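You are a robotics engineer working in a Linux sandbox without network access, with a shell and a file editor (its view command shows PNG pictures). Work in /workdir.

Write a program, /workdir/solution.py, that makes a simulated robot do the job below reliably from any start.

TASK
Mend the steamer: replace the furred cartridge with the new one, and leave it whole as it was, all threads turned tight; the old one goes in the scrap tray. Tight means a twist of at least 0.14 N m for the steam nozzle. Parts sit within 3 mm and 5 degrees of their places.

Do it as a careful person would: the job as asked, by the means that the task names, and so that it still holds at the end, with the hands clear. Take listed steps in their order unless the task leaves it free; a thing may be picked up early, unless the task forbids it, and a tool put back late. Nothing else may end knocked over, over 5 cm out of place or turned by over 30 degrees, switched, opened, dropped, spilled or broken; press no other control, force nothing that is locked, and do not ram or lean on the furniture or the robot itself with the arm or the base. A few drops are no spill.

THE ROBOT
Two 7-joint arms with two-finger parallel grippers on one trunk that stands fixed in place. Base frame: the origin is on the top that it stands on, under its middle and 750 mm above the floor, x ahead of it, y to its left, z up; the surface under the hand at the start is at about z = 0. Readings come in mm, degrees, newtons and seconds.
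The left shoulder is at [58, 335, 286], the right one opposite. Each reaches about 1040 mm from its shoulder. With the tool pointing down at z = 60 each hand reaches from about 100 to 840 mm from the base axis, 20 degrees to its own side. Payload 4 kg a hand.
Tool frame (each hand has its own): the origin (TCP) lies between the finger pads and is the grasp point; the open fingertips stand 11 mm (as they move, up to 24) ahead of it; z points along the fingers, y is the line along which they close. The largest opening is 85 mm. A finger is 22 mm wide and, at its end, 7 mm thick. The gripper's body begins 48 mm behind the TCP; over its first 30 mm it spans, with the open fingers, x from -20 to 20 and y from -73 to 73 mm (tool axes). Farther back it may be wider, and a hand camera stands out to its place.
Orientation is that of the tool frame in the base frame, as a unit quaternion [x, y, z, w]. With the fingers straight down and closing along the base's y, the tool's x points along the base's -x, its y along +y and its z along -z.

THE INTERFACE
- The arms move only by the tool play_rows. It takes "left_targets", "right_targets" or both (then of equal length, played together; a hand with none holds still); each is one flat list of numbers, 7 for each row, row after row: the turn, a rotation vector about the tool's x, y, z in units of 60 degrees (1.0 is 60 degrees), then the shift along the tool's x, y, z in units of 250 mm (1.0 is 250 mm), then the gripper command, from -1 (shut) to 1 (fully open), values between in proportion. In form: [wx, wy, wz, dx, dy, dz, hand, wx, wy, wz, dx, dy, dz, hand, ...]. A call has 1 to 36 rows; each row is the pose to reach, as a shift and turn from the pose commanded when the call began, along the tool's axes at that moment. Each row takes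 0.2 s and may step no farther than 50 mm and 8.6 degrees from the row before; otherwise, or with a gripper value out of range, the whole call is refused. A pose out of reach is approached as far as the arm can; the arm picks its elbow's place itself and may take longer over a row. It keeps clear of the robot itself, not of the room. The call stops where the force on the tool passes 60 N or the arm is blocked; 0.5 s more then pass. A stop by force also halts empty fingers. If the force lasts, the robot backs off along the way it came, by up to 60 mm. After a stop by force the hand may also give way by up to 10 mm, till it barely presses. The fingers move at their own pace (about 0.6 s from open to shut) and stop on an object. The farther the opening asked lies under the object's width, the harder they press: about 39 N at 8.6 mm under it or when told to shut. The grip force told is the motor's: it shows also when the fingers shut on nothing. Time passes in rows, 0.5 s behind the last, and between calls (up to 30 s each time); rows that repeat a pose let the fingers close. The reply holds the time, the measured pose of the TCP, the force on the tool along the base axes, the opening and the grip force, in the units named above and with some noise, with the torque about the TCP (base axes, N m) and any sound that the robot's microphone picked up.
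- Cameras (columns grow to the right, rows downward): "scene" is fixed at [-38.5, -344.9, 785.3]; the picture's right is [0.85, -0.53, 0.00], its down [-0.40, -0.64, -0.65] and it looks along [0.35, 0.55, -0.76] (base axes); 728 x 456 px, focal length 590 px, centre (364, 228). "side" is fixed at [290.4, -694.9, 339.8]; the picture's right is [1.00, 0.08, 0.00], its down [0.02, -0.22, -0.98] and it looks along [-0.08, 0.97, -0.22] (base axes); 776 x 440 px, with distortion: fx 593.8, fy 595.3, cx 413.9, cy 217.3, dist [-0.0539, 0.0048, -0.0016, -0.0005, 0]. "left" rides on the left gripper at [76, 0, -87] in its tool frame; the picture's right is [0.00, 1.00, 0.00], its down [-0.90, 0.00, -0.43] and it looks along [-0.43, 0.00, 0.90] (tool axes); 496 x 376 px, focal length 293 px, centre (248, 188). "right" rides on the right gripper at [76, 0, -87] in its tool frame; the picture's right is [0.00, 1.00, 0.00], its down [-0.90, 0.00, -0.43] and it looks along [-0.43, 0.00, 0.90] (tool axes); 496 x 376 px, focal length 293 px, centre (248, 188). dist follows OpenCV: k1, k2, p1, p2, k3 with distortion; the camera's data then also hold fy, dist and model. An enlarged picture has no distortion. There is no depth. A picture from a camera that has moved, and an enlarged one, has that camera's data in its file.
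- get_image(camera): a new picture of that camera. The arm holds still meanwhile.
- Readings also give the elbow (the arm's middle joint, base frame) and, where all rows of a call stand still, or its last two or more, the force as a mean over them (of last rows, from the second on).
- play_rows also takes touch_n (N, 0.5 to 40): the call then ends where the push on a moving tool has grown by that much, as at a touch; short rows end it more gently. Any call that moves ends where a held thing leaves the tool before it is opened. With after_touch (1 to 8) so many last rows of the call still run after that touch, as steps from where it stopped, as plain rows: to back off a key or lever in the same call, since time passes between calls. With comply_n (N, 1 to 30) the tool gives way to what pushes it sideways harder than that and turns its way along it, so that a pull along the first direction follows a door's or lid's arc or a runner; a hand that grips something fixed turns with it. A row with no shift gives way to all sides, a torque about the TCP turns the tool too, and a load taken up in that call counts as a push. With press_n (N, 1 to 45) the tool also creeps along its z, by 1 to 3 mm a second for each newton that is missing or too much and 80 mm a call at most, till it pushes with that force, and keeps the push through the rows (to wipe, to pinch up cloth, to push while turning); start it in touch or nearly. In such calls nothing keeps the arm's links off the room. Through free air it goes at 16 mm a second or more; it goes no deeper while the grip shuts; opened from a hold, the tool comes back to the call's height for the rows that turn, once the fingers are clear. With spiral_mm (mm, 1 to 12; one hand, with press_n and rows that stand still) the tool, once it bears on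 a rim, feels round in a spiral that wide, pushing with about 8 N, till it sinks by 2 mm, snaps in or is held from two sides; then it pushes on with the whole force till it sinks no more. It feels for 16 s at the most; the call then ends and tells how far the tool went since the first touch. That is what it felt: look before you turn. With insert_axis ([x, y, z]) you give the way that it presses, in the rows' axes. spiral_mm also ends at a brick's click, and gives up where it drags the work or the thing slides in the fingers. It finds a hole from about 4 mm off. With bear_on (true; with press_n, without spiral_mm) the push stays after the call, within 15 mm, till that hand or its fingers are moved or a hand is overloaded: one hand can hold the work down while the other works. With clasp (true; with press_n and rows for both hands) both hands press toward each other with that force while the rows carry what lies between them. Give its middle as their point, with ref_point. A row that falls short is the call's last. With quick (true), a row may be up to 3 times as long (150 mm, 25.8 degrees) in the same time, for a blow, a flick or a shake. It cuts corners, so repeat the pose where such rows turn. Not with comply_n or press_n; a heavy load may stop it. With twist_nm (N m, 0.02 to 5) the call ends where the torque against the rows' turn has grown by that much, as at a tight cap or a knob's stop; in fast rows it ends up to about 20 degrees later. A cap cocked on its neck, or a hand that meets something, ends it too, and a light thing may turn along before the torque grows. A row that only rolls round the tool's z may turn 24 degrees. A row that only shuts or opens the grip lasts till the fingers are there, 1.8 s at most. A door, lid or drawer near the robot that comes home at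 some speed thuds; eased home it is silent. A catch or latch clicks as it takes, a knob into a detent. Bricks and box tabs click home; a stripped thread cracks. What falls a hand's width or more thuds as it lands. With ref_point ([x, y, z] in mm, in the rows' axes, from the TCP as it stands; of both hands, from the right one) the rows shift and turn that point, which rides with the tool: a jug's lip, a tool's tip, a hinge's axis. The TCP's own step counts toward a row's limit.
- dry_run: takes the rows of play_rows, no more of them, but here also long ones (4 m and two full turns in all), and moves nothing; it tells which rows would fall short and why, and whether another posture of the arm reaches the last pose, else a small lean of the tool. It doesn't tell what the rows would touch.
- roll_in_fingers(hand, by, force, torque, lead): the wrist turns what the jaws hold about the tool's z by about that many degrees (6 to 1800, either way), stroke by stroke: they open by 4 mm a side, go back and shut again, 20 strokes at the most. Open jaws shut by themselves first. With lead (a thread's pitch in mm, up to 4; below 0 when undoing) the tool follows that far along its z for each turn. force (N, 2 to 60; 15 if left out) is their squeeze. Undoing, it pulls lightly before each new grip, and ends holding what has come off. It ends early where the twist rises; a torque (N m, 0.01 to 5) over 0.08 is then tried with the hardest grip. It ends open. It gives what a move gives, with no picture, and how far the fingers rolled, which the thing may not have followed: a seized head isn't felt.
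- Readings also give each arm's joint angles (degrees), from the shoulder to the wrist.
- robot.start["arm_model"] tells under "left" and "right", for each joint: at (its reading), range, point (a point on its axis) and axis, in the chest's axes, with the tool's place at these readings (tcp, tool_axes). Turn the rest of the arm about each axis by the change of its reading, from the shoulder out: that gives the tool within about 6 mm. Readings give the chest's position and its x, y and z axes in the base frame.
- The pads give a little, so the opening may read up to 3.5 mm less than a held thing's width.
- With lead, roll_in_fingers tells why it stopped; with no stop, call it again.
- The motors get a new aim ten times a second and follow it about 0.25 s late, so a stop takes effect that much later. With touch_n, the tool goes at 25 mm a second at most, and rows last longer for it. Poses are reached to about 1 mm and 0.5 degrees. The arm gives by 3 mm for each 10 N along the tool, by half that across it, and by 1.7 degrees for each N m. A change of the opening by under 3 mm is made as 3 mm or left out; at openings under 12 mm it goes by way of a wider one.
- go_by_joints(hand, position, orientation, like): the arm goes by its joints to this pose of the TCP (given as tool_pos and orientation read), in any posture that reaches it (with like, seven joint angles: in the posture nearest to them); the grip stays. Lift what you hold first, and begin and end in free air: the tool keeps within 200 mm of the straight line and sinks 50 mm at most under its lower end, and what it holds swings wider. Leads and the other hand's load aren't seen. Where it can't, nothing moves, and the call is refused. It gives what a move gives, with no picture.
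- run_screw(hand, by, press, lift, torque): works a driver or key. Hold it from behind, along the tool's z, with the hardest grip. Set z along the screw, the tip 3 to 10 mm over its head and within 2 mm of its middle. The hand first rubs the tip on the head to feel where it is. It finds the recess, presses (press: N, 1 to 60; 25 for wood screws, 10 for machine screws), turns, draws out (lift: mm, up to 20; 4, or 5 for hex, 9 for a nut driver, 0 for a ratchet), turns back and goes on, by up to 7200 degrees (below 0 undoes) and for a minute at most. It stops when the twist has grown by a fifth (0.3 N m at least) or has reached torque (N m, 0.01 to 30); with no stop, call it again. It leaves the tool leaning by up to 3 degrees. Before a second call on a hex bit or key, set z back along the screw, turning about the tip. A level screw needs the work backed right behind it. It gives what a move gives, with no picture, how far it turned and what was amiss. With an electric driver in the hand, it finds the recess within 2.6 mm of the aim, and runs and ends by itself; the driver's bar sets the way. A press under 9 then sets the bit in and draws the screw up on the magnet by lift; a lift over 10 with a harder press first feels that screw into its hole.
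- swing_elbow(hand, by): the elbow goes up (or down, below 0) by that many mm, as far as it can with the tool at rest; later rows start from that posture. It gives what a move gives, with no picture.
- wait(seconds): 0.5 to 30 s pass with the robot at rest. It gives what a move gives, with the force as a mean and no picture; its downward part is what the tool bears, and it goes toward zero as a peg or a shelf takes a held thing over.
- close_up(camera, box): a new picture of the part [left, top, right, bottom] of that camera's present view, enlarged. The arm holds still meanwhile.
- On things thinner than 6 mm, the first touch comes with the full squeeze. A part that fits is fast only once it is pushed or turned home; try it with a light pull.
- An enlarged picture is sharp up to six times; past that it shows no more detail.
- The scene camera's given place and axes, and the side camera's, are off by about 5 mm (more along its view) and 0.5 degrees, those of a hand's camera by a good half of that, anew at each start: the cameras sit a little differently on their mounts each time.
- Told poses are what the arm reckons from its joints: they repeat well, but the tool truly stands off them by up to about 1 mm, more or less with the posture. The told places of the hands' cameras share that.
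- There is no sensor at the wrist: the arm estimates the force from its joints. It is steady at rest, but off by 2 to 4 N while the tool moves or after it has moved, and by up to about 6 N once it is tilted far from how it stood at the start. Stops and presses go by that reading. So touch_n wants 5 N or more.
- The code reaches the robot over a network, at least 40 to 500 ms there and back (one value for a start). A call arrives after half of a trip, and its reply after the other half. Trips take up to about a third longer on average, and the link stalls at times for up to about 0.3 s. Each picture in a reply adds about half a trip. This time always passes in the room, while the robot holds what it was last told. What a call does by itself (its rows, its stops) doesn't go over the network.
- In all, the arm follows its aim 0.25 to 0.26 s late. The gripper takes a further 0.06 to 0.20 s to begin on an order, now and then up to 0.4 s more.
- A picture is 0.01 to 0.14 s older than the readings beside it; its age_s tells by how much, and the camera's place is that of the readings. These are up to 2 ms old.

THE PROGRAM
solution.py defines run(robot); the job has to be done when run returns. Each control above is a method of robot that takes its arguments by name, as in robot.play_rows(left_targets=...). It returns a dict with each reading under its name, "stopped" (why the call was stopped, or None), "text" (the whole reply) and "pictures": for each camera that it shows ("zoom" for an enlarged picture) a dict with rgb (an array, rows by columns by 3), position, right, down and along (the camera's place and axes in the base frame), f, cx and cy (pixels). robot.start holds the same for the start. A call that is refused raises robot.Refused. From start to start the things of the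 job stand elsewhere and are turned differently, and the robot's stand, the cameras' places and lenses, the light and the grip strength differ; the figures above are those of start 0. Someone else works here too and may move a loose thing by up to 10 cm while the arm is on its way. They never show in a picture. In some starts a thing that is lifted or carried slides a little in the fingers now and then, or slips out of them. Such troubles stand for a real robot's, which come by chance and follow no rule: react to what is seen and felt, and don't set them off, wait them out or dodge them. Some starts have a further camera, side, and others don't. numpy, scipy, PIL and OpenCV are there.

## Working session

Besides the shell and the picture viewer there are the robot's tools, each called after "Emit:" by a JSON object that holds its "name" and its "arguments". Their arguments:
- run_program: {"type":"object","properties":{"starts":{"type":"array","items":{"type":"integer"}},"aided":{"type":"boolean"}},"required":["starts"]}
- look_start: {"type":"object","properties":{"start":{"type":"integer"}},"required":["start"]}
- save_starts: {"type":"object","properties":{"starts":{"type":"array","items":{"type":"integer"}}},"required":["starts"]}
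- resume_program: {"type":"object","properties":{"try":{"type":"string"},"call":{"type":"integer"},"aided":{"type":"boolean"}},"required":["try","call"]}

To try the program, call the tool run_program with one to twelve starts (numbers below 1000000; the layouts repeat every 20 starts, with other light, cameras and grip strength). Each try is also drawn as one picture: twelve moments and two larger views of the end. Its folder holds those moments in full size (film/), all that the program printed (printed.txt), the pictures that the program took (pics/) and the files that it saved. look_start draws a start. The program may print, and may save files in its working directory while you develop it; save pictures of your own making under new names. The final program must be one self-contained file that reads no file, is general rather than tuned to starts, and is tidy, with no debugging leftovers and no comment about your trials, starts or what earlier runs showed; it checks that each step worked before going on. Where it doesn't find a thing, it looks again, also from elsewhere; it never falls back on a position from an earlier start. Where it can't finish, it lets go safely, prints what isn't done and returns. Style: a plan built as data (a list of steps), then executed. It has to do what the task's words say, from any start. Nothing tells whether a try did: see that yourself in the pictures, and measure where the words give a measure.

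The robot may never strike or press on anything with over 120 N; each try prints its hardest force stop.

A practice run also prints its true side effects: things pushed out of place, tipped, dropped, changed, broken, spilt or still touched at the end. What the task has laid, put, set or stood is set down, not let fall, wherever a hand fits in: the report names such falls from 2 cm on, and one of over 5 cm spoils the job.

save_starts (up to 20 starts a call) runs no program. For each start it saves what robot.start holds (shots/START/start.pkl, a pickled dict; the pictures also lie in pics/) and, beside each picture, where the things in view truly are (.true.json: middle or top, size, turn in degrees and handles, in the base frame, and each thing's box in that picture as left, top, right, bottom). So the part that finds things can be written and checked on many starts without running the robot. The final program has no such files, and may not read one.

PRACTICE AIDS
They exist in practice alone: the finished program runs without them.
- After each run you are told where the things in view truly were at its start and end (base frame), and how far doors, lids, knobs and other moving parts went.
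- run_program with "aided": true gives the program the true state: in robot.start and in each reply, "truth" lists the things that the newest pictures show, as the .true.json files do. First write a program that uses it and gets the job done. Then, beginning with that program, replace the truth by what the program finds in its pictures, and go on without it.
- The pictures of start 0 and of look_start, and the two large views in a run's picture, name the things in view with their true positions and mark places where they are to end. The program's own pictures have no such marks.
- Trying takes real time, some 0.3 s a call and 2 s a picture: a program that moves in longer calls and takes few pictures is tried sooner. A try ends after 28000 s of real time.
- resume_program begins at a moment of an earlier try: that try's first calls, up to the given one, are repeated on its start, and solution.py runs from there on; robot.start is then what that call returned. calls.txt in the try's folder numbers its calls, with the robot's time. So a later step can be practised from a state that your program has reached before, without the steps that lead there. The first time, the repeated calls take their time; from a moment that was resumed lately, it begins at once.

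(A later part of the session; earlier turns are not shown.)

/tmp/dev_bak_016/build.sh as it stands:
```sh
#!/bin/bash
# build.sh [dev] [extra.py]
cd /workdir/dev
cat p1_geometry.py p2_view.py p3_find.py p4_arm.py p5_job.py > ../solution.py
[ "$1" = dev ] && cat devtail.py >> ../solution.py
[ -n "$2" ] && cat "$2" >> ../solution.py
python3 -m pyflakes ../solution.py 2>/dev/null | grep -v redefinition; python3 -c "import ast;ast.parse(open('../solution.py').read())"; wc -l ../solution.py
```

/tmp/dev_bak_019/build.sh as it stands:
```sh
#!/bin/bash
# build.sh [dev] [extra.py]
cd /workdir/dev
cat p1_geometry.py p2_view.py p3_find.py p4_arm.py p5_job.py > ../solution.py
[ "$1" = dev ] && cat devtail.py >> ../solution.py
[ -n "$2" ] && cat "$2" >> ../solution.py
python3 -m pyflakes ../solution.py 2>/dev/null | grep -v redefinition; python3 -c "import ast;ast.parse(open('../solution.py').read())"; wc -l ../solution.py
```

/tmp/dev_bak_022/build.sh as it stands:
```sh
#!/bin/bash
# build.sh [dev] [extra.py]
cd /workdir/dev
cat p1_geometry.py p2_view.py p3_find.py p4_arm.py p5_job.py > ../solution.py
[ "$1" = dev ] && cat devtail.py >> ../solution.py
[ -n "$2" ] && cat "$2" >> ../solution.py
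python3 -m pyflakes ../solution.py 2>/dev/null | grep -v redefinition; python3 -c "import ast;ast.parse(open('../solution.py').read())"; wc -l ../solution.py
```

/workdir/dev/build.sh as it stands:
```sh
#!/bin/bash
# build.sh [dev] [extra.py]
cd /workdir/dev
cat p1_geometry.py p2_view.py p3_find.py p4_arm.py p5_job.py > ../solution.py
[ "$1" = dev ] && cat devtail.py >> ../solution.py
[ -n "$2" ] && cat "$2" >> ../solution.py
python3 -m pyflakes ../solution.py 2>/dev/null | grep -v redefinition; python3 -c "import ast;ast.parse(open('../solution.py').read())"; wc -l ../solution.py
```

Emit:
{"name": "run_program", "arguments": {"starts": [1,6,4,0,9,13,16,19], "aided": true}}

```text
start 1: the program ran to its end; ended at 171 s after 114 calls; force stops 0; side effects: none; picture: runs/050_start1/film.png
truly, at the start (base frame, mm): cap steamer middle [196.0, -19.0, 36.0], turned -120.0 degrees; new cartridge middle [116.0, 237.0, 17.0], turned -85.0 degrees; steam dome middle [196.0, -19.0, 105.0], turned -120.0 degrees; scrap tray top [315.0, 299.0, 4.0], turned -94.0 degrees; cap steamer leaflet middle [558.0, 91.0, 133.0], turned -90.0 degrees; box lid middle [263.0, 508.0, 100.0], turned -88.0 degrees; scrap tray middle [315.0, 299.0, 15.0], turned -94.0 degrees; baseball cap middle [294.0, 505.0, 74.0], its own corners [[165.0, 584.0, 38.0], [165.0, 441.0, 27.0], [373.0, 430.0, 60.0], [370.0, 566.0, 82.0]], 71% lying open; storage box middle [263.0, 508.0, 50.0], turned -88.0 degrees; cartridge board middle [225.0, 176.0, 12.0], turned -83.0 degrees; baseball cap middle [272.0, 514.0, 49.0], its own corners [[123.0, 580.0, 15.0], [133.0, 430.0, 13.0], [343.0, 438.0, 15.0], [400.0, 607.0, 62.0]], 68% lying open
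truly, at the end (base frame, mm): cap steamer middle [196.0, -19.0, 36.0], turned -120.0 degrees; new cartridge middle [116.0, 237.0, 17.0], turned -85.0 degrees; steam dome middle [196.0, -19.0, 105.0], turned -120.0 degrees; scrap tray top [315.0, 299.0, 4.0], turned -94.0 degrees; box lid middle [263.0, 508.0, 100.0], turned -88.0 degrees; lid of the empty box middle [495.0, -665.0, 100.0], turned -92.0 degrees; baseball cap middle [294.0, 505.0, 74.0], its own corners [[165.0, 584.0, 38.0], [165.0, 441.0, 27.0], [373.0, 430.0, 60.0], [370.0, 566.0, 82.0]], 71% lying open; spray bottle trigger middle [587.0, -451.0, 225.0], turned to -0.0 degrees (shut 0.0, open 20.0); storage box middle [263.0, 508.0, 50.0], turned -88.0 degrees; lint roller roll middle [222.0, -607.0, 26.0], turned to 0.0 degrees (shut 0.0, open 360.0); baseball cap middle [272.0, 514.0, 49.0], its own corners [[123.0, 580.0, 15.0], [133.0, 430.0, 13.0], [343.0, 438.0, 15.0], [400.0, 607.0, 62.0]], 68% lying open; lint roller middle [215.0, -658.0, 26.0], turned 82.0 degrees; empty storage box middle [495.0, -665.0, 50.0], turned -92.0 degrees; sponge middle [390.0, -485.0, 16.0]; cap brush middle [209.0, -428.0, 16.0], turned -62.0 degrees; spray bottle middle [600.0, -485.0, 135.0], turned -70.0 degrees
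truly, parts that move: spray bottle trigger turns from 0 (shut) to 20 (open) degrees: -0 at the start, -0 to -0 on the way, -0 at the end; lint roller roll turns from 0 (shut) to 360 (open) degrees: 0 at the start, 0 to 0 on the way, 0 at the end
The steamer is mended.

start 6: the program ran to its end; ended at 212 s after 108 calls; force stops 0; side effects: none; picture: runs/050_start6/film.png
truly, at the start (base frame, mm): cap steamer middle [226.0, 10.0, 36.0], turned -102.0 degrees; new cartridge middle [252.0, 169.0, 17.0], turned -124.0 degrees; steam dome middle [226.0, 10.0, 105.0], turned -102.0 degrees; scrap tray top [358.0, 285.0, 4.0], turned -73.0 degrees; cap steamer leaflet middle [570.0, -23.0, 133.0], turned -94.0 degrees; box lid middle [263.0, 508.0, 100.0], turned -88.0 degrees; baseball cap middle [294.0, 505.0, 74.0], its own corners [[165.0, 584.0, 38.0], [165.0, 441.0, 27.0], [373.0, 430.0, 60.0], [370.0, 566.0, 82.0]], 71% lying open; scrap tray middle [358.0, 285.0, 15.0], turned -73.0 degrees; storage box middle [263.0, 508.0, 50.0], turned -88.0 degrees; baseball cap middle [272.0, 514.0, 49.0], its own corners [[123.0, 580.0, 15.0], [133.0, 430.0, 13.0], [343.0, 438.0, 15.0], [400.0, 607.0, 62.0]], 68% lying open; cartridge board middle [180.0, 228.0, 12.0], turned -124.0 degrees
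truly, at the end (base frame, mm): cap steamer middle [226.0, 10.0, 36.0], turned -102.0 degrees; new cartridge middle [252.0, 169.0, 17.0], turned -124.0 degrees; steam dome middle [226.0, 10.0, 105.0], turned -102.0 degrees; scrap tray top [358.0, 285.0, 4.0], turned -73.0 degrees; box lid middle [263.0, 508.0, 100.0], turned -88.0 degrees; lid of the empty box middle [495.0, -665.0, 100.0], turned -92.0 degrees; baseball cap middle [294.0, 505.0, 74.0], its own corners [[165.0, 584.0, 38.0], [165.0, 441.0, 27.0], [373.0, 430.0, 60.0], [370.0, 566.0, 82.0]], 71% lying open; spray bottle trigger middle [587.0, -451.0, 225.0], turned to -0.0 degrees (shut 0.0, open 20.0); storage box middle [263.0, 508.0, 50.0], turned -88.0 degrees; lint roller roll middle [222.0, -607.0, 26.0], turned to 0.0 degrees (shut 0.0, open 360.0); baseball cap middle [272.0, 514.0, 49.0], its own corners [[123.0, 580.0, 15.0], [133.0, 430.0, 13.0], [343.0, 438.0, 15.0], [400.0, 607.0, 62.0]], 68% lying open; lint roller middle [215.0, -658.0, 26.0], turned 82.0 degrees; empty storage box middle [495.0, -665.0, 50.0], turned -92.0 degrees; sponge middle [390.0, -485.0, 16.0]; cap brush middle [209.0, -428.0, 16.0], turned -62.0 degrees; spray bottle middle [600.0, -485.0, 135.0], turned -70.0 degrees
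truly, parts that move: spray bottle trigger turns from 0 (shut) to 20 (open) degrees: -0 at the start, -0 to -0 on the way, -0 at the end; lint roller roll turns from 0 (shut) to 360 (open) degrees: 0 at the start, 0 to 0 on the way, 0 at the end
The steamer is mended.

start 4: the program ran to its end; ended at 168 s after 108 calls; force stops 0; side effects: none; picture: runs/050_start4/film.png
truly, at the start (base frame, mm): cap steamer middle [313.0, -14.0, 36.0], turned -54.0 degrees; new cartridge middle [256.0, 244.0, 43.0], turned 20.0 degrees; steam dome middle [313.0, -14.0, 105.0], turned -54.0 degrees; scrap tray top [368.0, 268.0, 4.0], turned -85.0 degrees; cap steamer leaflet middle [569.0, 14.0, 133.0], turned -88.0 degrees; box lid middle [263.0, 508.0, 100.0], turned -88.0 degrees; scrap tray middle [368.0, 268.0, 15.0], turned -85.0 degrees; baseball cap middle [294.0, 505.0, 74.0], its own corners [[165.0, 584.0, 38.0], [165.0, 441.0, 27.0], [373.0, 430.0, 60.0], [370.0, 566.0, 82.0]], 71% lying open; storage box middle [263.0, 508.0, 50.0], turned -88.0 degrees; baseball cap middle [272.0, 514.0, 49.0], its own corners [[123.0, 580.0, 15.0], [133.0, 430.0, 13.0], [343.0, 438.0, 15.0], [400.0, 607.0, 62.0]], 68% lying open; cartridge board middle [224.0, 216.0, 12.0], turned -93.0 degrees
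truly, at the end (base frame, mm): cap steamer middle [313.0, -14.0, 36.0], turned -54.0 degrees; new cartridge middle [256.0, 244.0, 43.0], turned 20.0 degrees; steam dome middle [313.0, -14.0, 105.0], turned -54.0 degrees; scrap tray top [368.0, 268.0, 4.0], turned -85.0 degrees; box lid middle [263.0, 508.0, 100.0], turned -88.0 degrees; lid of the empty box middle [495.0, -665.0, 100.0], turned -92.0 degrees; baseball cap middle [294.0, 505.0, 74.0], its own corners [[165.0, 584.0, 38.0], [165.0, 441.0, 27.0], [373.0, 430.0, 60.0], [370.0, 566.0, 82.0]], 71% lying open; storage box middle [263.0, 508.0, 50.0], turned -88.0 degrees; baseball cap middle [272.0, 514.0, 49.0], its own corners [[123.0, 580.0, 15.0], [133.0, 430.0, 13.0], [343.0, 438.0, 15.0], [400.0, 607.0, 62.0]], 68% lying open; lint roller roll middle [222.0, -607.0, 26.0], turned to 0.0 degrees (shut 0.0, open 360.0); lint roller middle [215.0, -658.0, 26.0], turned 82.0 degrees; empty storage box middle [495.0, -665.0, 50.0], turned -92.0 degrees; sponge middle [390.0, -485.0, 16.0]; cap brush middle [209.0, -428.0, 16.0], turned -62.0 degrees; spray bottle middle [600.0, -485.0, 135.0], turned -70.0 degrees
truly, parts that move: lint roller roll turns from 0 (shut) to 360 (open) degrees: 0 at the start, 0 to 0 on the way, 0 at the end
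The steamer is mended.

start 0: the program ran to its end; ended at 185 s after 108 calls; force stops 0; side effects: none; picture: runs/050_start0/film.png
truly, at the start (base frame, mm): cap steamer middle [276.0, -85.0, 36.0], turned -104.0 degrees; new cartridge middle [242.0, 186.0, 43.0], turned -163.0 degrees; steam dome middle [276.0, -85.0, 105.0], turned -104.0 degrees; scrap tray top [364.0, 285.0, 4.0], turned -85.0 degrees; cap steamer leaflet middle [553.0, 40.0, 133.0], turned -94.0 degrees; scrap tray middle [364.0, 285.0, 15.0], turned -85.0 degrees; box lid middle [263.0, 508.0, 100.0], turned -88.0 degrees; baseball cap middle [294.0, 505.0, 74.0], its own corners [[165.0, 584.0, 38.0], [165.0, 441.0, 27.0], [373.0, 430.0, 60.0], [370.0, 566.0, 82.0]], 71% lying open; cartridge board middle [204.0, 167.0, 12.0], turned -118.0 degrees; storage box middle [263.0, 508.0, 50.0], turned -88.0 degrees
truly, at the end (base frame, mm): cap steamer middle [276.0, -85.0, 36.0], turned -104.0 degrees; new cartridge middle [242.0, 186.0, 43.0], turned -163.0 degrees; steam dome middle [276.0, -85.0, 105.0], turned -104.0 degrees; scrap tray top [364.0, 285.0, 4.0], turned -85.0 degrees; box lid middle [263.0, 508.0, 100.0], turned -88.0 degrees; lid of the empty box middle [495.0, -665.0, 100.0], turned -92.0 degrees; baseball cap middle [294.0, 505.0, 74.0], its own corners [[165.0, 584.0, 38.0], [165.0, 441.0, 27.0], [373.0, 430.0, 60.0], [370.0, 566.0, 82.0]], 71% lying open; storage box middle [263.0, 508.0, 50.0], turned -88.0 degrees; lint roller roll middle [222.0, -607.0, 26.0], turned to 0.0 degrees (shut 0.0, open 360.0); baseball cap middle [272.0, 514.0, 49.0], its own corners [[123.0, 580.0, 15.0], [133.0, 430.0, 13.0], [343.0, 438.0, 15.0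], [400.0, 607.0, 62.0]], 68% lying open; lint roller middle [215.0, -658.0, 26.0], turned 82.0 degrees; baseball cap middle [269.0, 514.0, 46.0], its own corners [[133.0, 586.0, 6.0], [139.0, 432.0, 6.0], [347.0, 453.0, 14.0], [348.0, 589.0, 16.0]], 70% lying open; empty storage box middle [495.0, -665.0, 50.0], turned -92.0 degrees; sponge middle [390.0, -485.0, 16.0]; cap brush middle [209.0, -428.0, 16.0], turned -62.0 degrees; spray bottle middle [600.0, -485.0, 135.0], turned -70.0 degrees
truly, parts that move: lint roller roll turns from 0 (shut) to 360 (open) degrees: 0 at the start, 0 to 0 on the way, 0 at the end
The steamer is mended.

start 9: the program ran to its end; ended at 201 s after 118 calls; force stops 0; side effects: none; picture: runs/050_start9/film.png
truly, at the start (base frame, mm): cap steamer middle [230.0, 21.0, 36.0], turned -131.0 degrees; new cartridge middle [184.0, 339.0, 43.0], turned 114.0 degrees; steam dome middle [230.0, 21.0, 105.0], turned -131.0 degrees; scrap tray top [356.0, 359.0, 4.0], turned -84.0 degrees; cap steamer leaflet middle [571.0, 150.0, 133.0], turned -86.0 degrees; scrap tray middle [356.0, 359.0, 15.0], turned -84.0 degrees; box lid middle [263.0, 608.0, 100.0], turned -88.0 degrees; cartridge board middle [225.0, 320.0, 12.0], turned -76.0 degrees; baseball cap middle [294.0, 605.0, 74.0], its own corners [[165.0, 684.0, 38.0], [165.0, 541.0, 27.0], [373.0, 530.0, 60.0], [370.0, 666.0, 82.0]], 71% lying open; storage box middle [263.0, 608.0, 50.0], turned -88.0 degrees; baseball cap middle [272.0, 614.0, 49.0], its own corners [[123.0, 680.0, 15.0], [133.0, 530.0, 13.0], [343.0, 538.0, 15.0], [400.0, 707.0, 62.0]], 68% lying open; baseball cap middle [269.0, 614.0, 46.0], its own corners [[133.0,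 686.0, 6.0], [139.0, 532.0, 6.0], [347.0, 553.0, 14.0], [348.0, 689.0, 16.0]], 70% lying open
truly, at the end (base frame, mm): cap steamer middle [230.0, 21.0, 36.0], turned -131.0 degrees; new cartridge middle [184.0, 339.0, 43.0], turned 114.0 degrees; steam dome middle [230.0, 21.0, 105.0], turned -132.0 degrees; scrap tray top [356.0, 359.0, 4.0], turned -84.0 degrees; box lid middle [263.0, 608.0, 100.0], turned -88.0 degrees; baseball cap middle [294.0, 605.0, 74.0], its own corners [[165.0, 684.0, 38.0], [165.0, 541.0, 27.0], [373.0, 530.0, 60.0], [370.0, 666.0, 82.0]], 71% lying open; lid of the empty box middle [495.0, -565.0, 100.0], turned -92.0 degrees; storage box middle [263.0, 608.0, 50.0], turned -88.0 degrees; baseball cap middle [272.0, 614.0, 49.0], its own corners [[123.0, 680.0, 15.0], [133.0, 530.0, 13.0], [343.0, 538.0, 15.0], [400.0, 707.0, 62.0]], 68% lying open; baseball cap middle [269.0, 614.0, 46.0], its own corners [[133.0, 686.0, 6.0], [139.0, 532.0, 6.0], [347.0, 553.0, 14.0], [348.0, 689.0, 16.0]], 70% lying open; lint roller middle [215.0, -558.0, 26.0], turned 82.0 degrees; empty storage box middle [495.0, -565.0, 50.0], turned -92.0 degrees; lint roller roll middle [222.0, -507.0, 26.0], turned to 0.0 degrees (shut 0.0, open 360.0); spray bottle trigger middle [587.0, -351.0, 225.0], turned to -0.0 degrees (shut 0.0, open 20.0); sponge middle [390.0, -385.0, 16.0]
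truly, parts that move: spray bottle trigger turns from 0 (shut) to 20 (open) degrees: -0 at the start, -0 to -0 on the way, -0 at the end; lint roller roll turns from 0 (shut) to 360 (open) degrees: 0 at the start, 0 to 0 on the way, 0 at the end
The steamer is mended.

start 13: the program ran to its end; ended at 185 s after 113 calls; force stops 0; side effects: none; picture: runs/050_start13/film.png
truly, at the start (base frame, mm): cap steamer middle [216.0, -55.0, 36.0], turned -101.0 degrees; new cartridge middle [201.0, 205.0, 43.0], turned 21.0 degrees; steam dome middle [216.0, -55.0, 105.0], turned -101.0 degrees; scrap tray top [358.0, 294.0, 4.0], turned -95.0 degrees; cap steamer leaflet middle [550.0, 30.0, 133.0], turned -94.0 degrees; scrap tray middle [358.0, 294.0, 15.0], turned -95.0 degrees; cartridge board middle [234.0, 230.0, 12.0], turned -82.0 degrees; box lid middle [263.0, 508.0, 100.0], turned -88.0 degrees; spray bottle trigger middle [587.0, -451.0, 225.0], turned to -0.0 degrees (shut 0.0, open 20.0); baseball cap middle [294.0, 505.0, 74.0], its own corners [[165.0, 584.0, 38.0], [165.0, 441.0, 27.0], [373.0, 430.0, 60.0], [370.0, 566.0, 82.0]], 71% lying open; storage box middle [263.0, 508.0, 50.0], turned -88.0 degrees
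truly, at the end (base frame, mm): cap steamer middle [216.0, -55.0, 36.0], turned -101.0 degrees; new cartridge middle [201.0, 205.0, 43.0], turned 21.0 degrees; steam dome middle [216.0, -55.0, 105.0], turned -101.0 degrees; scrap tray top [358.0, 294.0, 4.0], turned -95.0 degrees; box lid middle [263.0, 508.0, 100.0], turned -88.0 degrees; lid of the empty box middle [495.0, -665.0, 100.0], turned -92.0 degrees; baseball cap middle [294.0, 505.0, 74.0], its own corners [[165.0, 584.0, 38.0], [165.0, 441.0, 27.0], [373.0, 430.0, 60.0], [370.0, 566.0, 82.0]], 71% lying open; spray bottle trigger middle [587.0, -451.0, 225.0], turned to -0.0 degrees (shut 0.0, open 20.0); storage box middle [263.0, 508.0, 50.0], turned -88.0 degrees; lint roller roll middle [222.0, -607.0, 26.0], turned to 0.0 degrees (shut 0.0, open 360.0); baseball cap middle [272.0, 514.0, 49.0], its own corners [[123.0, 580.0, 15.0], [133.0, 430.0, 13.0], [343.0, 438.0, 15.0], [400.0, 607.0, 62.0]], 68% lying open; lint roller middle [215.0, -658.0, 26.0], turned 82.0 degrees; empty storage box middle [495.0, -665.0, 50.0], turned -92.0 degrees; sponge middle [390.0, -485.0, 16.0]; cap brush middle [209.0, -428.0, 16.0], turned -62.0 degrees; spray bottle middle [600.0, -485.0, 135.0], turned -70.0 degrees
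truly, parts that move: spray bottle trigger turns from 0 (shut) to 20 (open) degrees: -0 at the start, -0 to -0 on the way, -0 at the end; lint roller roll turns from 0 (shut) to 360 (open) degrees: 0 at the start, 0 to 0 on the way, 0 at the end
The steamer is mended.

start 16: the program ran to its end; ended at 217 s after 116 calls; force stops 0; side effects: none; picture: runs/050_start16/film.png
truly, at the start (base frame, mm): cap steamer middle [291.0, -40.0, 36.0], turned -88.0 degrees; new cartridge middle [237.0, 292.0, 17.0], turned 169.0 degrees; steam dome middle [291.0, -40.0, 105.0], turned -88.0 degrees; scrap tray top [346.0, 290.0, 4.0], turned -78.0 degrees; cap steamer leaflet middle [546.0, 98.0, 133.0], turned -95.0 degrees; scrap tray middle [346.0, 290.0, 15.0], turned -78.0 degrees; box lid middle [263.0, 508.0, 100.0], turned -88.0 degrees; baseball cap middle [294.0, 505.0, 74.0], its own corners [[165.0, 584.0, 38.0], [165.0, 441.0, 27.0], [373.0, 430.0, 60.0], [370.0, 566.0, 82.0]], 71% lying open; storage box middle [263.0, 508.0, 50.0], turned -88.0 degrees; cartridge board middle [201.0, 190.0, 12.0], turned -99.0 degrees; spray bottle middle [600.0, -485.0, 135.0], turned -70.0 degrees; baseball cap middle [272.0, 514.0, 49.0], its own corners [[123.0, 580.0, 15.0], [133.0, 430.0, 13.0], [343.0, 438.0, 15.0], [400.0, 607.0, 62.0]], 68% lying open; sponge middle [390.0, -485.0, 16.0]
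truly, at the end (base frame, mm): cap steamer middle [291.0, -40.0, 36.0], turned -88.0 degrees; new cartridge middle [237.0, 292.0, 17.0], turned 169.0 degrees; steam dome middle [291.0, -40.0, 105.0], turned -88.0 degrees; scrap tray top [346.0, 290.0, 4.0], turned -78.0 degrees; box lid middle [263.0, 508.0, 100.0], turned -88.0 degrees; lid of the empty box middle [495.0, -665.0, 100.0], turned -92.0 degrees; baseball cap middle [294.0, 505.0, 74.0], its own corners [[165.0, 584.0, 38.0], [165.0, 441.0, 27.0], [373.0, 430.0, 60.0], [370.0, 566.0, 82.0]], 71% lying open; storage box middle [263.0, 508.0, 50.0], turned -88.0 degrees; lint roller roll middle [222.0, -607.0, 26.0], turned to 0.0 degrees (shut 0.0, open 360.0); baseball cap middle [272.0, 514.0, 49.0], its own corners [[123.0, 580.0, 15.0], [133.0, 430.0, 13.0], [343.0, 438.0, 15.0], [400.0, 607.0, 62.0]], 68% lying open; lint roller middle [215.0, -658.0, 26.0], turned 82.0 degrees; empty storage box middle [495.0, -665.0, 50.0], turned -92.0 degrees; sponge middle [390.0, -485.0, 16.0]; cap brush middle [209.0, -428.0, 16.0], turned -62.0 degrees; spray bottle middle [600.0, -485.0, 135.0], turned -70.0 degrees
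truly, parts that move: lint roller roll turns from 0 (shut) to 360 (open) degrees: 0 at the start, 0 to 0 on the way, 0 at the end
The steamer is mended.

start 19: the program ran to its end; ended at 182 s after 117 calls; force stops 0; side effects: none; picture: runs/050_start19/film.png
truly, at the start (base frame, mm): cap steamer middle [233.0, -83.0, 36.0], turned -70.0 degrees; new cartridge middle [227.0, 298.0, 17.0], turned -3.0 degrees; steam dome middle [233.0, -83.0, 105.0], turned -70.0 degrees; scrap tray top [340.0, 298.0, 4.0], turned -86.0 degrees; spray bottle trigger middle [587.0, -451.0, 225.0], turned to -0.0 degrees (shut 0.0, open 20.0); cap steamer leaflet middle [543.0, -15.0, 133.0], turned -90.0 degrees; scrap tray middle [340.0, 298.0, 15.0], turned -86.0 degrees; spray bottle middle [600.0, -485.0, 135.0], turned -70.0 degrees; cartridge board middle [204.0, 207.0, 12.0], turned -94.0 degrees; sponge middle [390.0, -485.0, 16.0]; box lid middle [263.0, 508.0, 100.0], turned -88.0 degrees; baseball cap middle [294.0, 505.0, 74.0], its own corners [[165.0, 584.0, 38.0], [165.0, 441.0, 27.0], [373.0, 430.0, 60.0], [370.0, 566.0, 82.0]], 71% lying open; storage box middle [263.0, 508.0, 50.0], turned -88.0 degrees; cap brush middle [209.0, -428.0, 16.0], turned -62.0 degrees; baseball cap middle [272.0, 514.0, 49.0], its own corners [[123.0, 580.0, 15.0], [133.0, 430.0, 13.0], [343.0, 438.0, 15.0], [400.0, 607.0, 62.0]], 68% lying open; baseball cap middle [269.0, 514.0, 46.0], its own corners [[133.0, 586.0, 6.0], [139.0, 432.0, 6.0], [347.0, 453.0, 14.0], [348.0, 589.0, 16.0]], 70% lying open
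truly, at the end (base frame, mm): cap steamer middle [233.0, -83.0, 36.0], turned -70.0 degrees; new cartridge middle [227.0, 298.0, 17.0], turned -3.0 degrees; steam dome middle [233.0, -83.0, 105.0], turned -70.0 degrees; scrap tray top [340.0, 298.0, 4.0], turned -86.0 degrees; box lid middle [263.0, 508.0, 100.0], turned -88.0 degrees; lid of the empty box middle [495.0, -665.0, 100.0], turned -92.0 degrees; baseball cap middle [294.0, 505.0, 74.0], its own corners [[165.0, 584.0, 38.0], [165.0, 441.0, 27.0], [373.0, 430.0, 60.0], [370.0, 566.0, 82.0]], 71% lying open; spray bottle trigger middle [587.0, -451.0, 225.0], turned to -0.0 degrees (shut 0.0, open 20.0); storage box middle [263.0, 508.0, 50.0], turned -88.0 degrees; lint roller roll middle [222.0, -607.0, 26.0], turned to 0.0 degrees (shut 0.0, open 360.0); baseball cap middle [272.0, 514.0, 49.0], its own corners [[123.0, 580.0, 15.0], [133.0, 430.0, 13.0], [343.0, 438.0, 15.0], [400.0, 607.0, 62.0]], 68% lying open; baseball cap middle [269.0, 514.0, 46.0], its own corners [[133.0, 586.0, 6.0], [139.0, 432.0, 6.0], [347.0, 453.0, 14.0], [348.0, 589.0, 16.0]], 70% lying open; lint roller middle [215.0, -658.0, 26.0], turned 82.0 degrees; empty storage box middle [495.0, -665.0, 50.0], turned -92.0 degrees; sponge middle [390.0, -485.0, 16.0]; cap brush middle [209.0, -428.0, 16.0], turned -62.0 degrees
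truly, parts that move: spray bottle trigger turns from 0 (shut) to 20 (open) degrees: -0 at the start, -0 to -0 on the way, -0 at the end; lint roller roll turns from 0 (shut) to 360 (open) degrees: 0 at the start, 0 to 0 on the way, 0 at the end
The steamer is mended.
```

```bash
cd /workdir && cp /tmp/solution_clean_047.py solution.py; for d in runs/050_start*; do echo "== $d"; grep -E "SPIN|MISTURN|TROUBLE" $d/log.txt; sed -n '/===== press the dome on/,$p' $d/log.txt | grep -E "CHOICE get near the nozzle|heard" | cut -c1-260; done
```

```text
== runs/050_start0
SPIN -30.96469283305523
   MISTURN -30.5 76.25 right
   MISTURN -0.25 76.25 right
   MISTURN 0.0 76.25 right
   CHOICE get near the nozzle right -7.6 [ 290.88 -249.04  234.37] opening 0.0 tilt 0
#103 press_on>put_on>bear r t=171.4 p=[277.  -84.9 161.8] e=[-0.2 -0.7 -1.3] y=-144 l=[ 0.22 -0.29] F=[-5.2 -2.6 22.8] Tz=-0.06 w=26.3 q7=-34 {'press_n': 25} ['heard: snap']
== runs/050_start1
SPIN 29.722661619251156
   MISTURN 29.75 60.0 right
   MISTURN 3.75 60.0 right
   MISTURN 0.25 60.0 right
   MISTURN -0.25 60.0 right
   CHOICE get near the nozzle right -7.7 [ 244.63 -175.49  235.49] opening 0.0 tilt 0
#109 press_on>put_on>bear r t=156.2 p=[195.9 -18.1 165.1] e=[ 0.  -0.3 -1.2] y=163 l=[-1.07 -0.19] F=[-1.8 -4.  23.3] Tz=-0.1 w=26.5 q7=-89 {'press_n': 25} ['heard: snap']
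== runs/050_start13
SPIN 46.442003349230404
   MISTURN 45.0 79.75 right
   MISTURN -1.75 79.75 right
   MISTURN -0.5 79.75 right
   CHOICE get near the nozzle right -7.8 [ 231.15 -219.05  235.38] opening 0.0 tilt 0
#108 press_on>put_on>bear r t=170.3 p=[216.8 -55.  161.5] e=[ 0.6  0.3 -1.1] y=142 l=[-0.44 -0.21] F=[ 0.2 -4.2 21.5] Tz=0.01 w=26.0 q7=-120 {'press_n': 25} ['heard: snap']
== runs/050_start16
SPIN 49.25869151742006
   MISTURN 49.5 92.0 left
   MISTURN 0.0 92.0 left
   MISTURN 0.0 92.0 left
   CHOICE get near the nozzle left 23.3 [372.3  104.49 234.61] opening 0.0 tilt 0
#110 press_on>put_on>bear l t=200.4 p=[290.8 -40.6 161.9] e=[-0.4  0.  -1.2] y=71 l=[-0.48  0.08] F=[-3.7  7.  22.8] Tz=0.27 w=26.2 q7=39 {'press_n': 25} ['heard: snap']
== runs/050_start19
SPIN 61.61094309676554
   MISTURN 62.0 110.25 right
   MISTURN 0.0 110.25 right
   MISTURN 0.0 110.25 right
   CHOICE get near the nozzle right -7.7 [ 245.68 -247.46  234.73] opening 0.0 tilt 0
#111 press_on>put_on>bear r t=161.9 p=[233.  -84.1 162.3] e=[ 0.3 -0.6 -1.6] y=123 l=[ 0.15 -0.21] F=[-2.2 -3.5 21. ] Tz=-0.01 w=26.3 q7=-54 {'press_n': 25} ['heard: snap']
== runs/050_start4
SPIN -45.47962607924126
   MISTURN -45.0 126.5 right
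   MISTURN -0.5 126.5 right
   MISTURN 0.25 126.5 right
   CHOICE get near the nozzle right -8.1 [ 360.41 -172.23  235.26] opening 0.0 tilt 0
#103 press_on>put_on>bear r t=153.8 p=[312.6 -14.2 161.3] e=[ 0.4  0.6 -1.8] y=-117 l=[ 0.93 -0.64] F=[-3.4 -4.  22.3] Tz=0.23 w=26.0 q7=-1 {'press_n': 25} ['heard: snap']
== runs/050_start6
SPIN 28.694275922343586
   MISTURN 28.0 78.0 right
   MISTURN 0.25 78.0 right
   MISTURN 0.0 78.0 right
   CHOICE get near the nozzle right -8.1 [ 298.98 -139.31  235.44] opening 0.0 tilt 0
#103 press_on>put_on>bear r t=194.6 p=[227.4   9.  162. ] e=[-0.6 -0.1 -1.7] y=178 l=[ 0.34 -0.35] F=[-4.3 -5.2 21.6] Tz=-0.07 w=26.0 q7=-85 {'press_n': 25} ['heard: snap']
== runs/050_start9
SPIN 37.57293758714617
   MISTURN 37.5 49.25 left
   MISTURN 0.25 49.25 left
   MISTURN -0.5 49.25 left
   CHOICE get near the nozzle left -7.1 [370.63 107.04 235.58] opening 0.0 tilt 0
#113 press_on>put_on>bear l t=186.2 p=[229.3  19.9 162. ] e=[-0.3  0.1 -1.3] y=83 l=[-1.4  -0.32] F=[-3.7  6.5 21.9] Tz=0.09 w=26.4 q7=28 {'press_n': 25} ['heard: snap']
```

```bash
cd /workdir && bash dev/build.sh && mkdir -p dev/bak051 && cp dev/p[1-5]_*.py dev/bak051/ && cp solution.py /tmp/solution_clean_051.py && awk 'length>100{print FILENAME": "FNR}' solution.py; grep -cE "LOG|truth|pickle|open\(" solution.py; diff /tmp/solution_clean_047.py solution.py
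```

```text
1736 ../solution.py
0
277a278
>         self.rings = np.array(rings)
303a305,316
>     def bearing(self, view, pose):
>         """The way that the pattern faces, over 0 and up to 180, or None if that does not show.
> 
>         The holes of every other circle stand half a step farther round.
>         """
>         points = (self.match(view, pose, 1).points - pose.foot) @ turn(swing(UP, pose.axis))
>         ring = np.abs(points[:, 2] - self.rings[:, [1]]).argmin(0)
>         bearings = np.linspace(0, 180, 721)[1:]
>         angles = np.arctan2(points[:, 1], points[:, 0]) - np.radians(bearings)[:, None]
>         agreement = -np.cos(angles * self.rings[ring, 2] + np.pi * ring).sum(1) / max(len(ring), 25)
>         return bearings[agreement.argmax()] if agreement.max() > 0.8 else None
> 
865a879
> DOME_LANE = (230.0, 400.0)  # of x; the carried dome keeps off the robot and the table's far side
890a905
>         self.facing = None  # the bearing of the dome's holes before it was taken off
1036a1052,1053
>         if part is DOME and not loose:
>             self.facing = DOME_HOLES.bearing(view, pose) or self.facing
1101a1119,1120
>             if arm.held is DOME:
>                 cost += 3 * abs(position[0] - np.clip(position[0], *DOME_LANE))
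1505a1525
>             yaw = self.arm.yaw
1510c1530
<                 return at_height(self.poses[BASE].foot, z), self.arm.yaw
---
>                 return at_height(self.poses[BASE].foot, z), yaw if part is DOME else self.arm.yaw
1552a1573,1592
>     def misturn(self, view, pose):
>         """How far the dome is turned from the way that it faced, or 0 if that does not show."""
>         bearing = DOME_HOLES.bearing(view, fit(view, DOME.shapes, pose, ANY_WAY)[0])
>         return wrapped(2 * (bearing - self.facing)) / 2 if bearing and self.facing else 0.0
> 
>     def face_as_before(self, place, yaw):
>         """Brings the held dome to a place. Returns the yaw at which it faces as it did."""
>         arm = self.arm
>         for _ in range(4):
>             if abs(wrapped(yaw - arm.easy_yaw(place))) > 150:
>                 yaw += 180
>             self.travel(*self.carrying(place, yaw))
>             arm.measure_hold()
>             pose = arm.held_pose()
>             off = self.misturn(arm.look(pose.place(DOME.surface)), pose)
>             yaw = arm.yaw - off
>             if abs(off) < 3:
>                 return yaw
>         raise Trouble("the dome does not turn with the hand")
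> 
1554c1594
<         """Sets a part on the steamer, lets it settle, and sees that it sits in the middle."""
---
>         """Sets a part on the steamer, lets it settle, and sees that it sits as it should."""
1555a1596,1597
>         if part is DOME:
>             yaw = self.face_as_before(foot + (above + 5) * UP, yaw)
1565a1608,1609
>         if part is DOME and abs(self.misturn(view, pose)) > 4:
>             raise Trouble("the dome does not face the way that it did")
```

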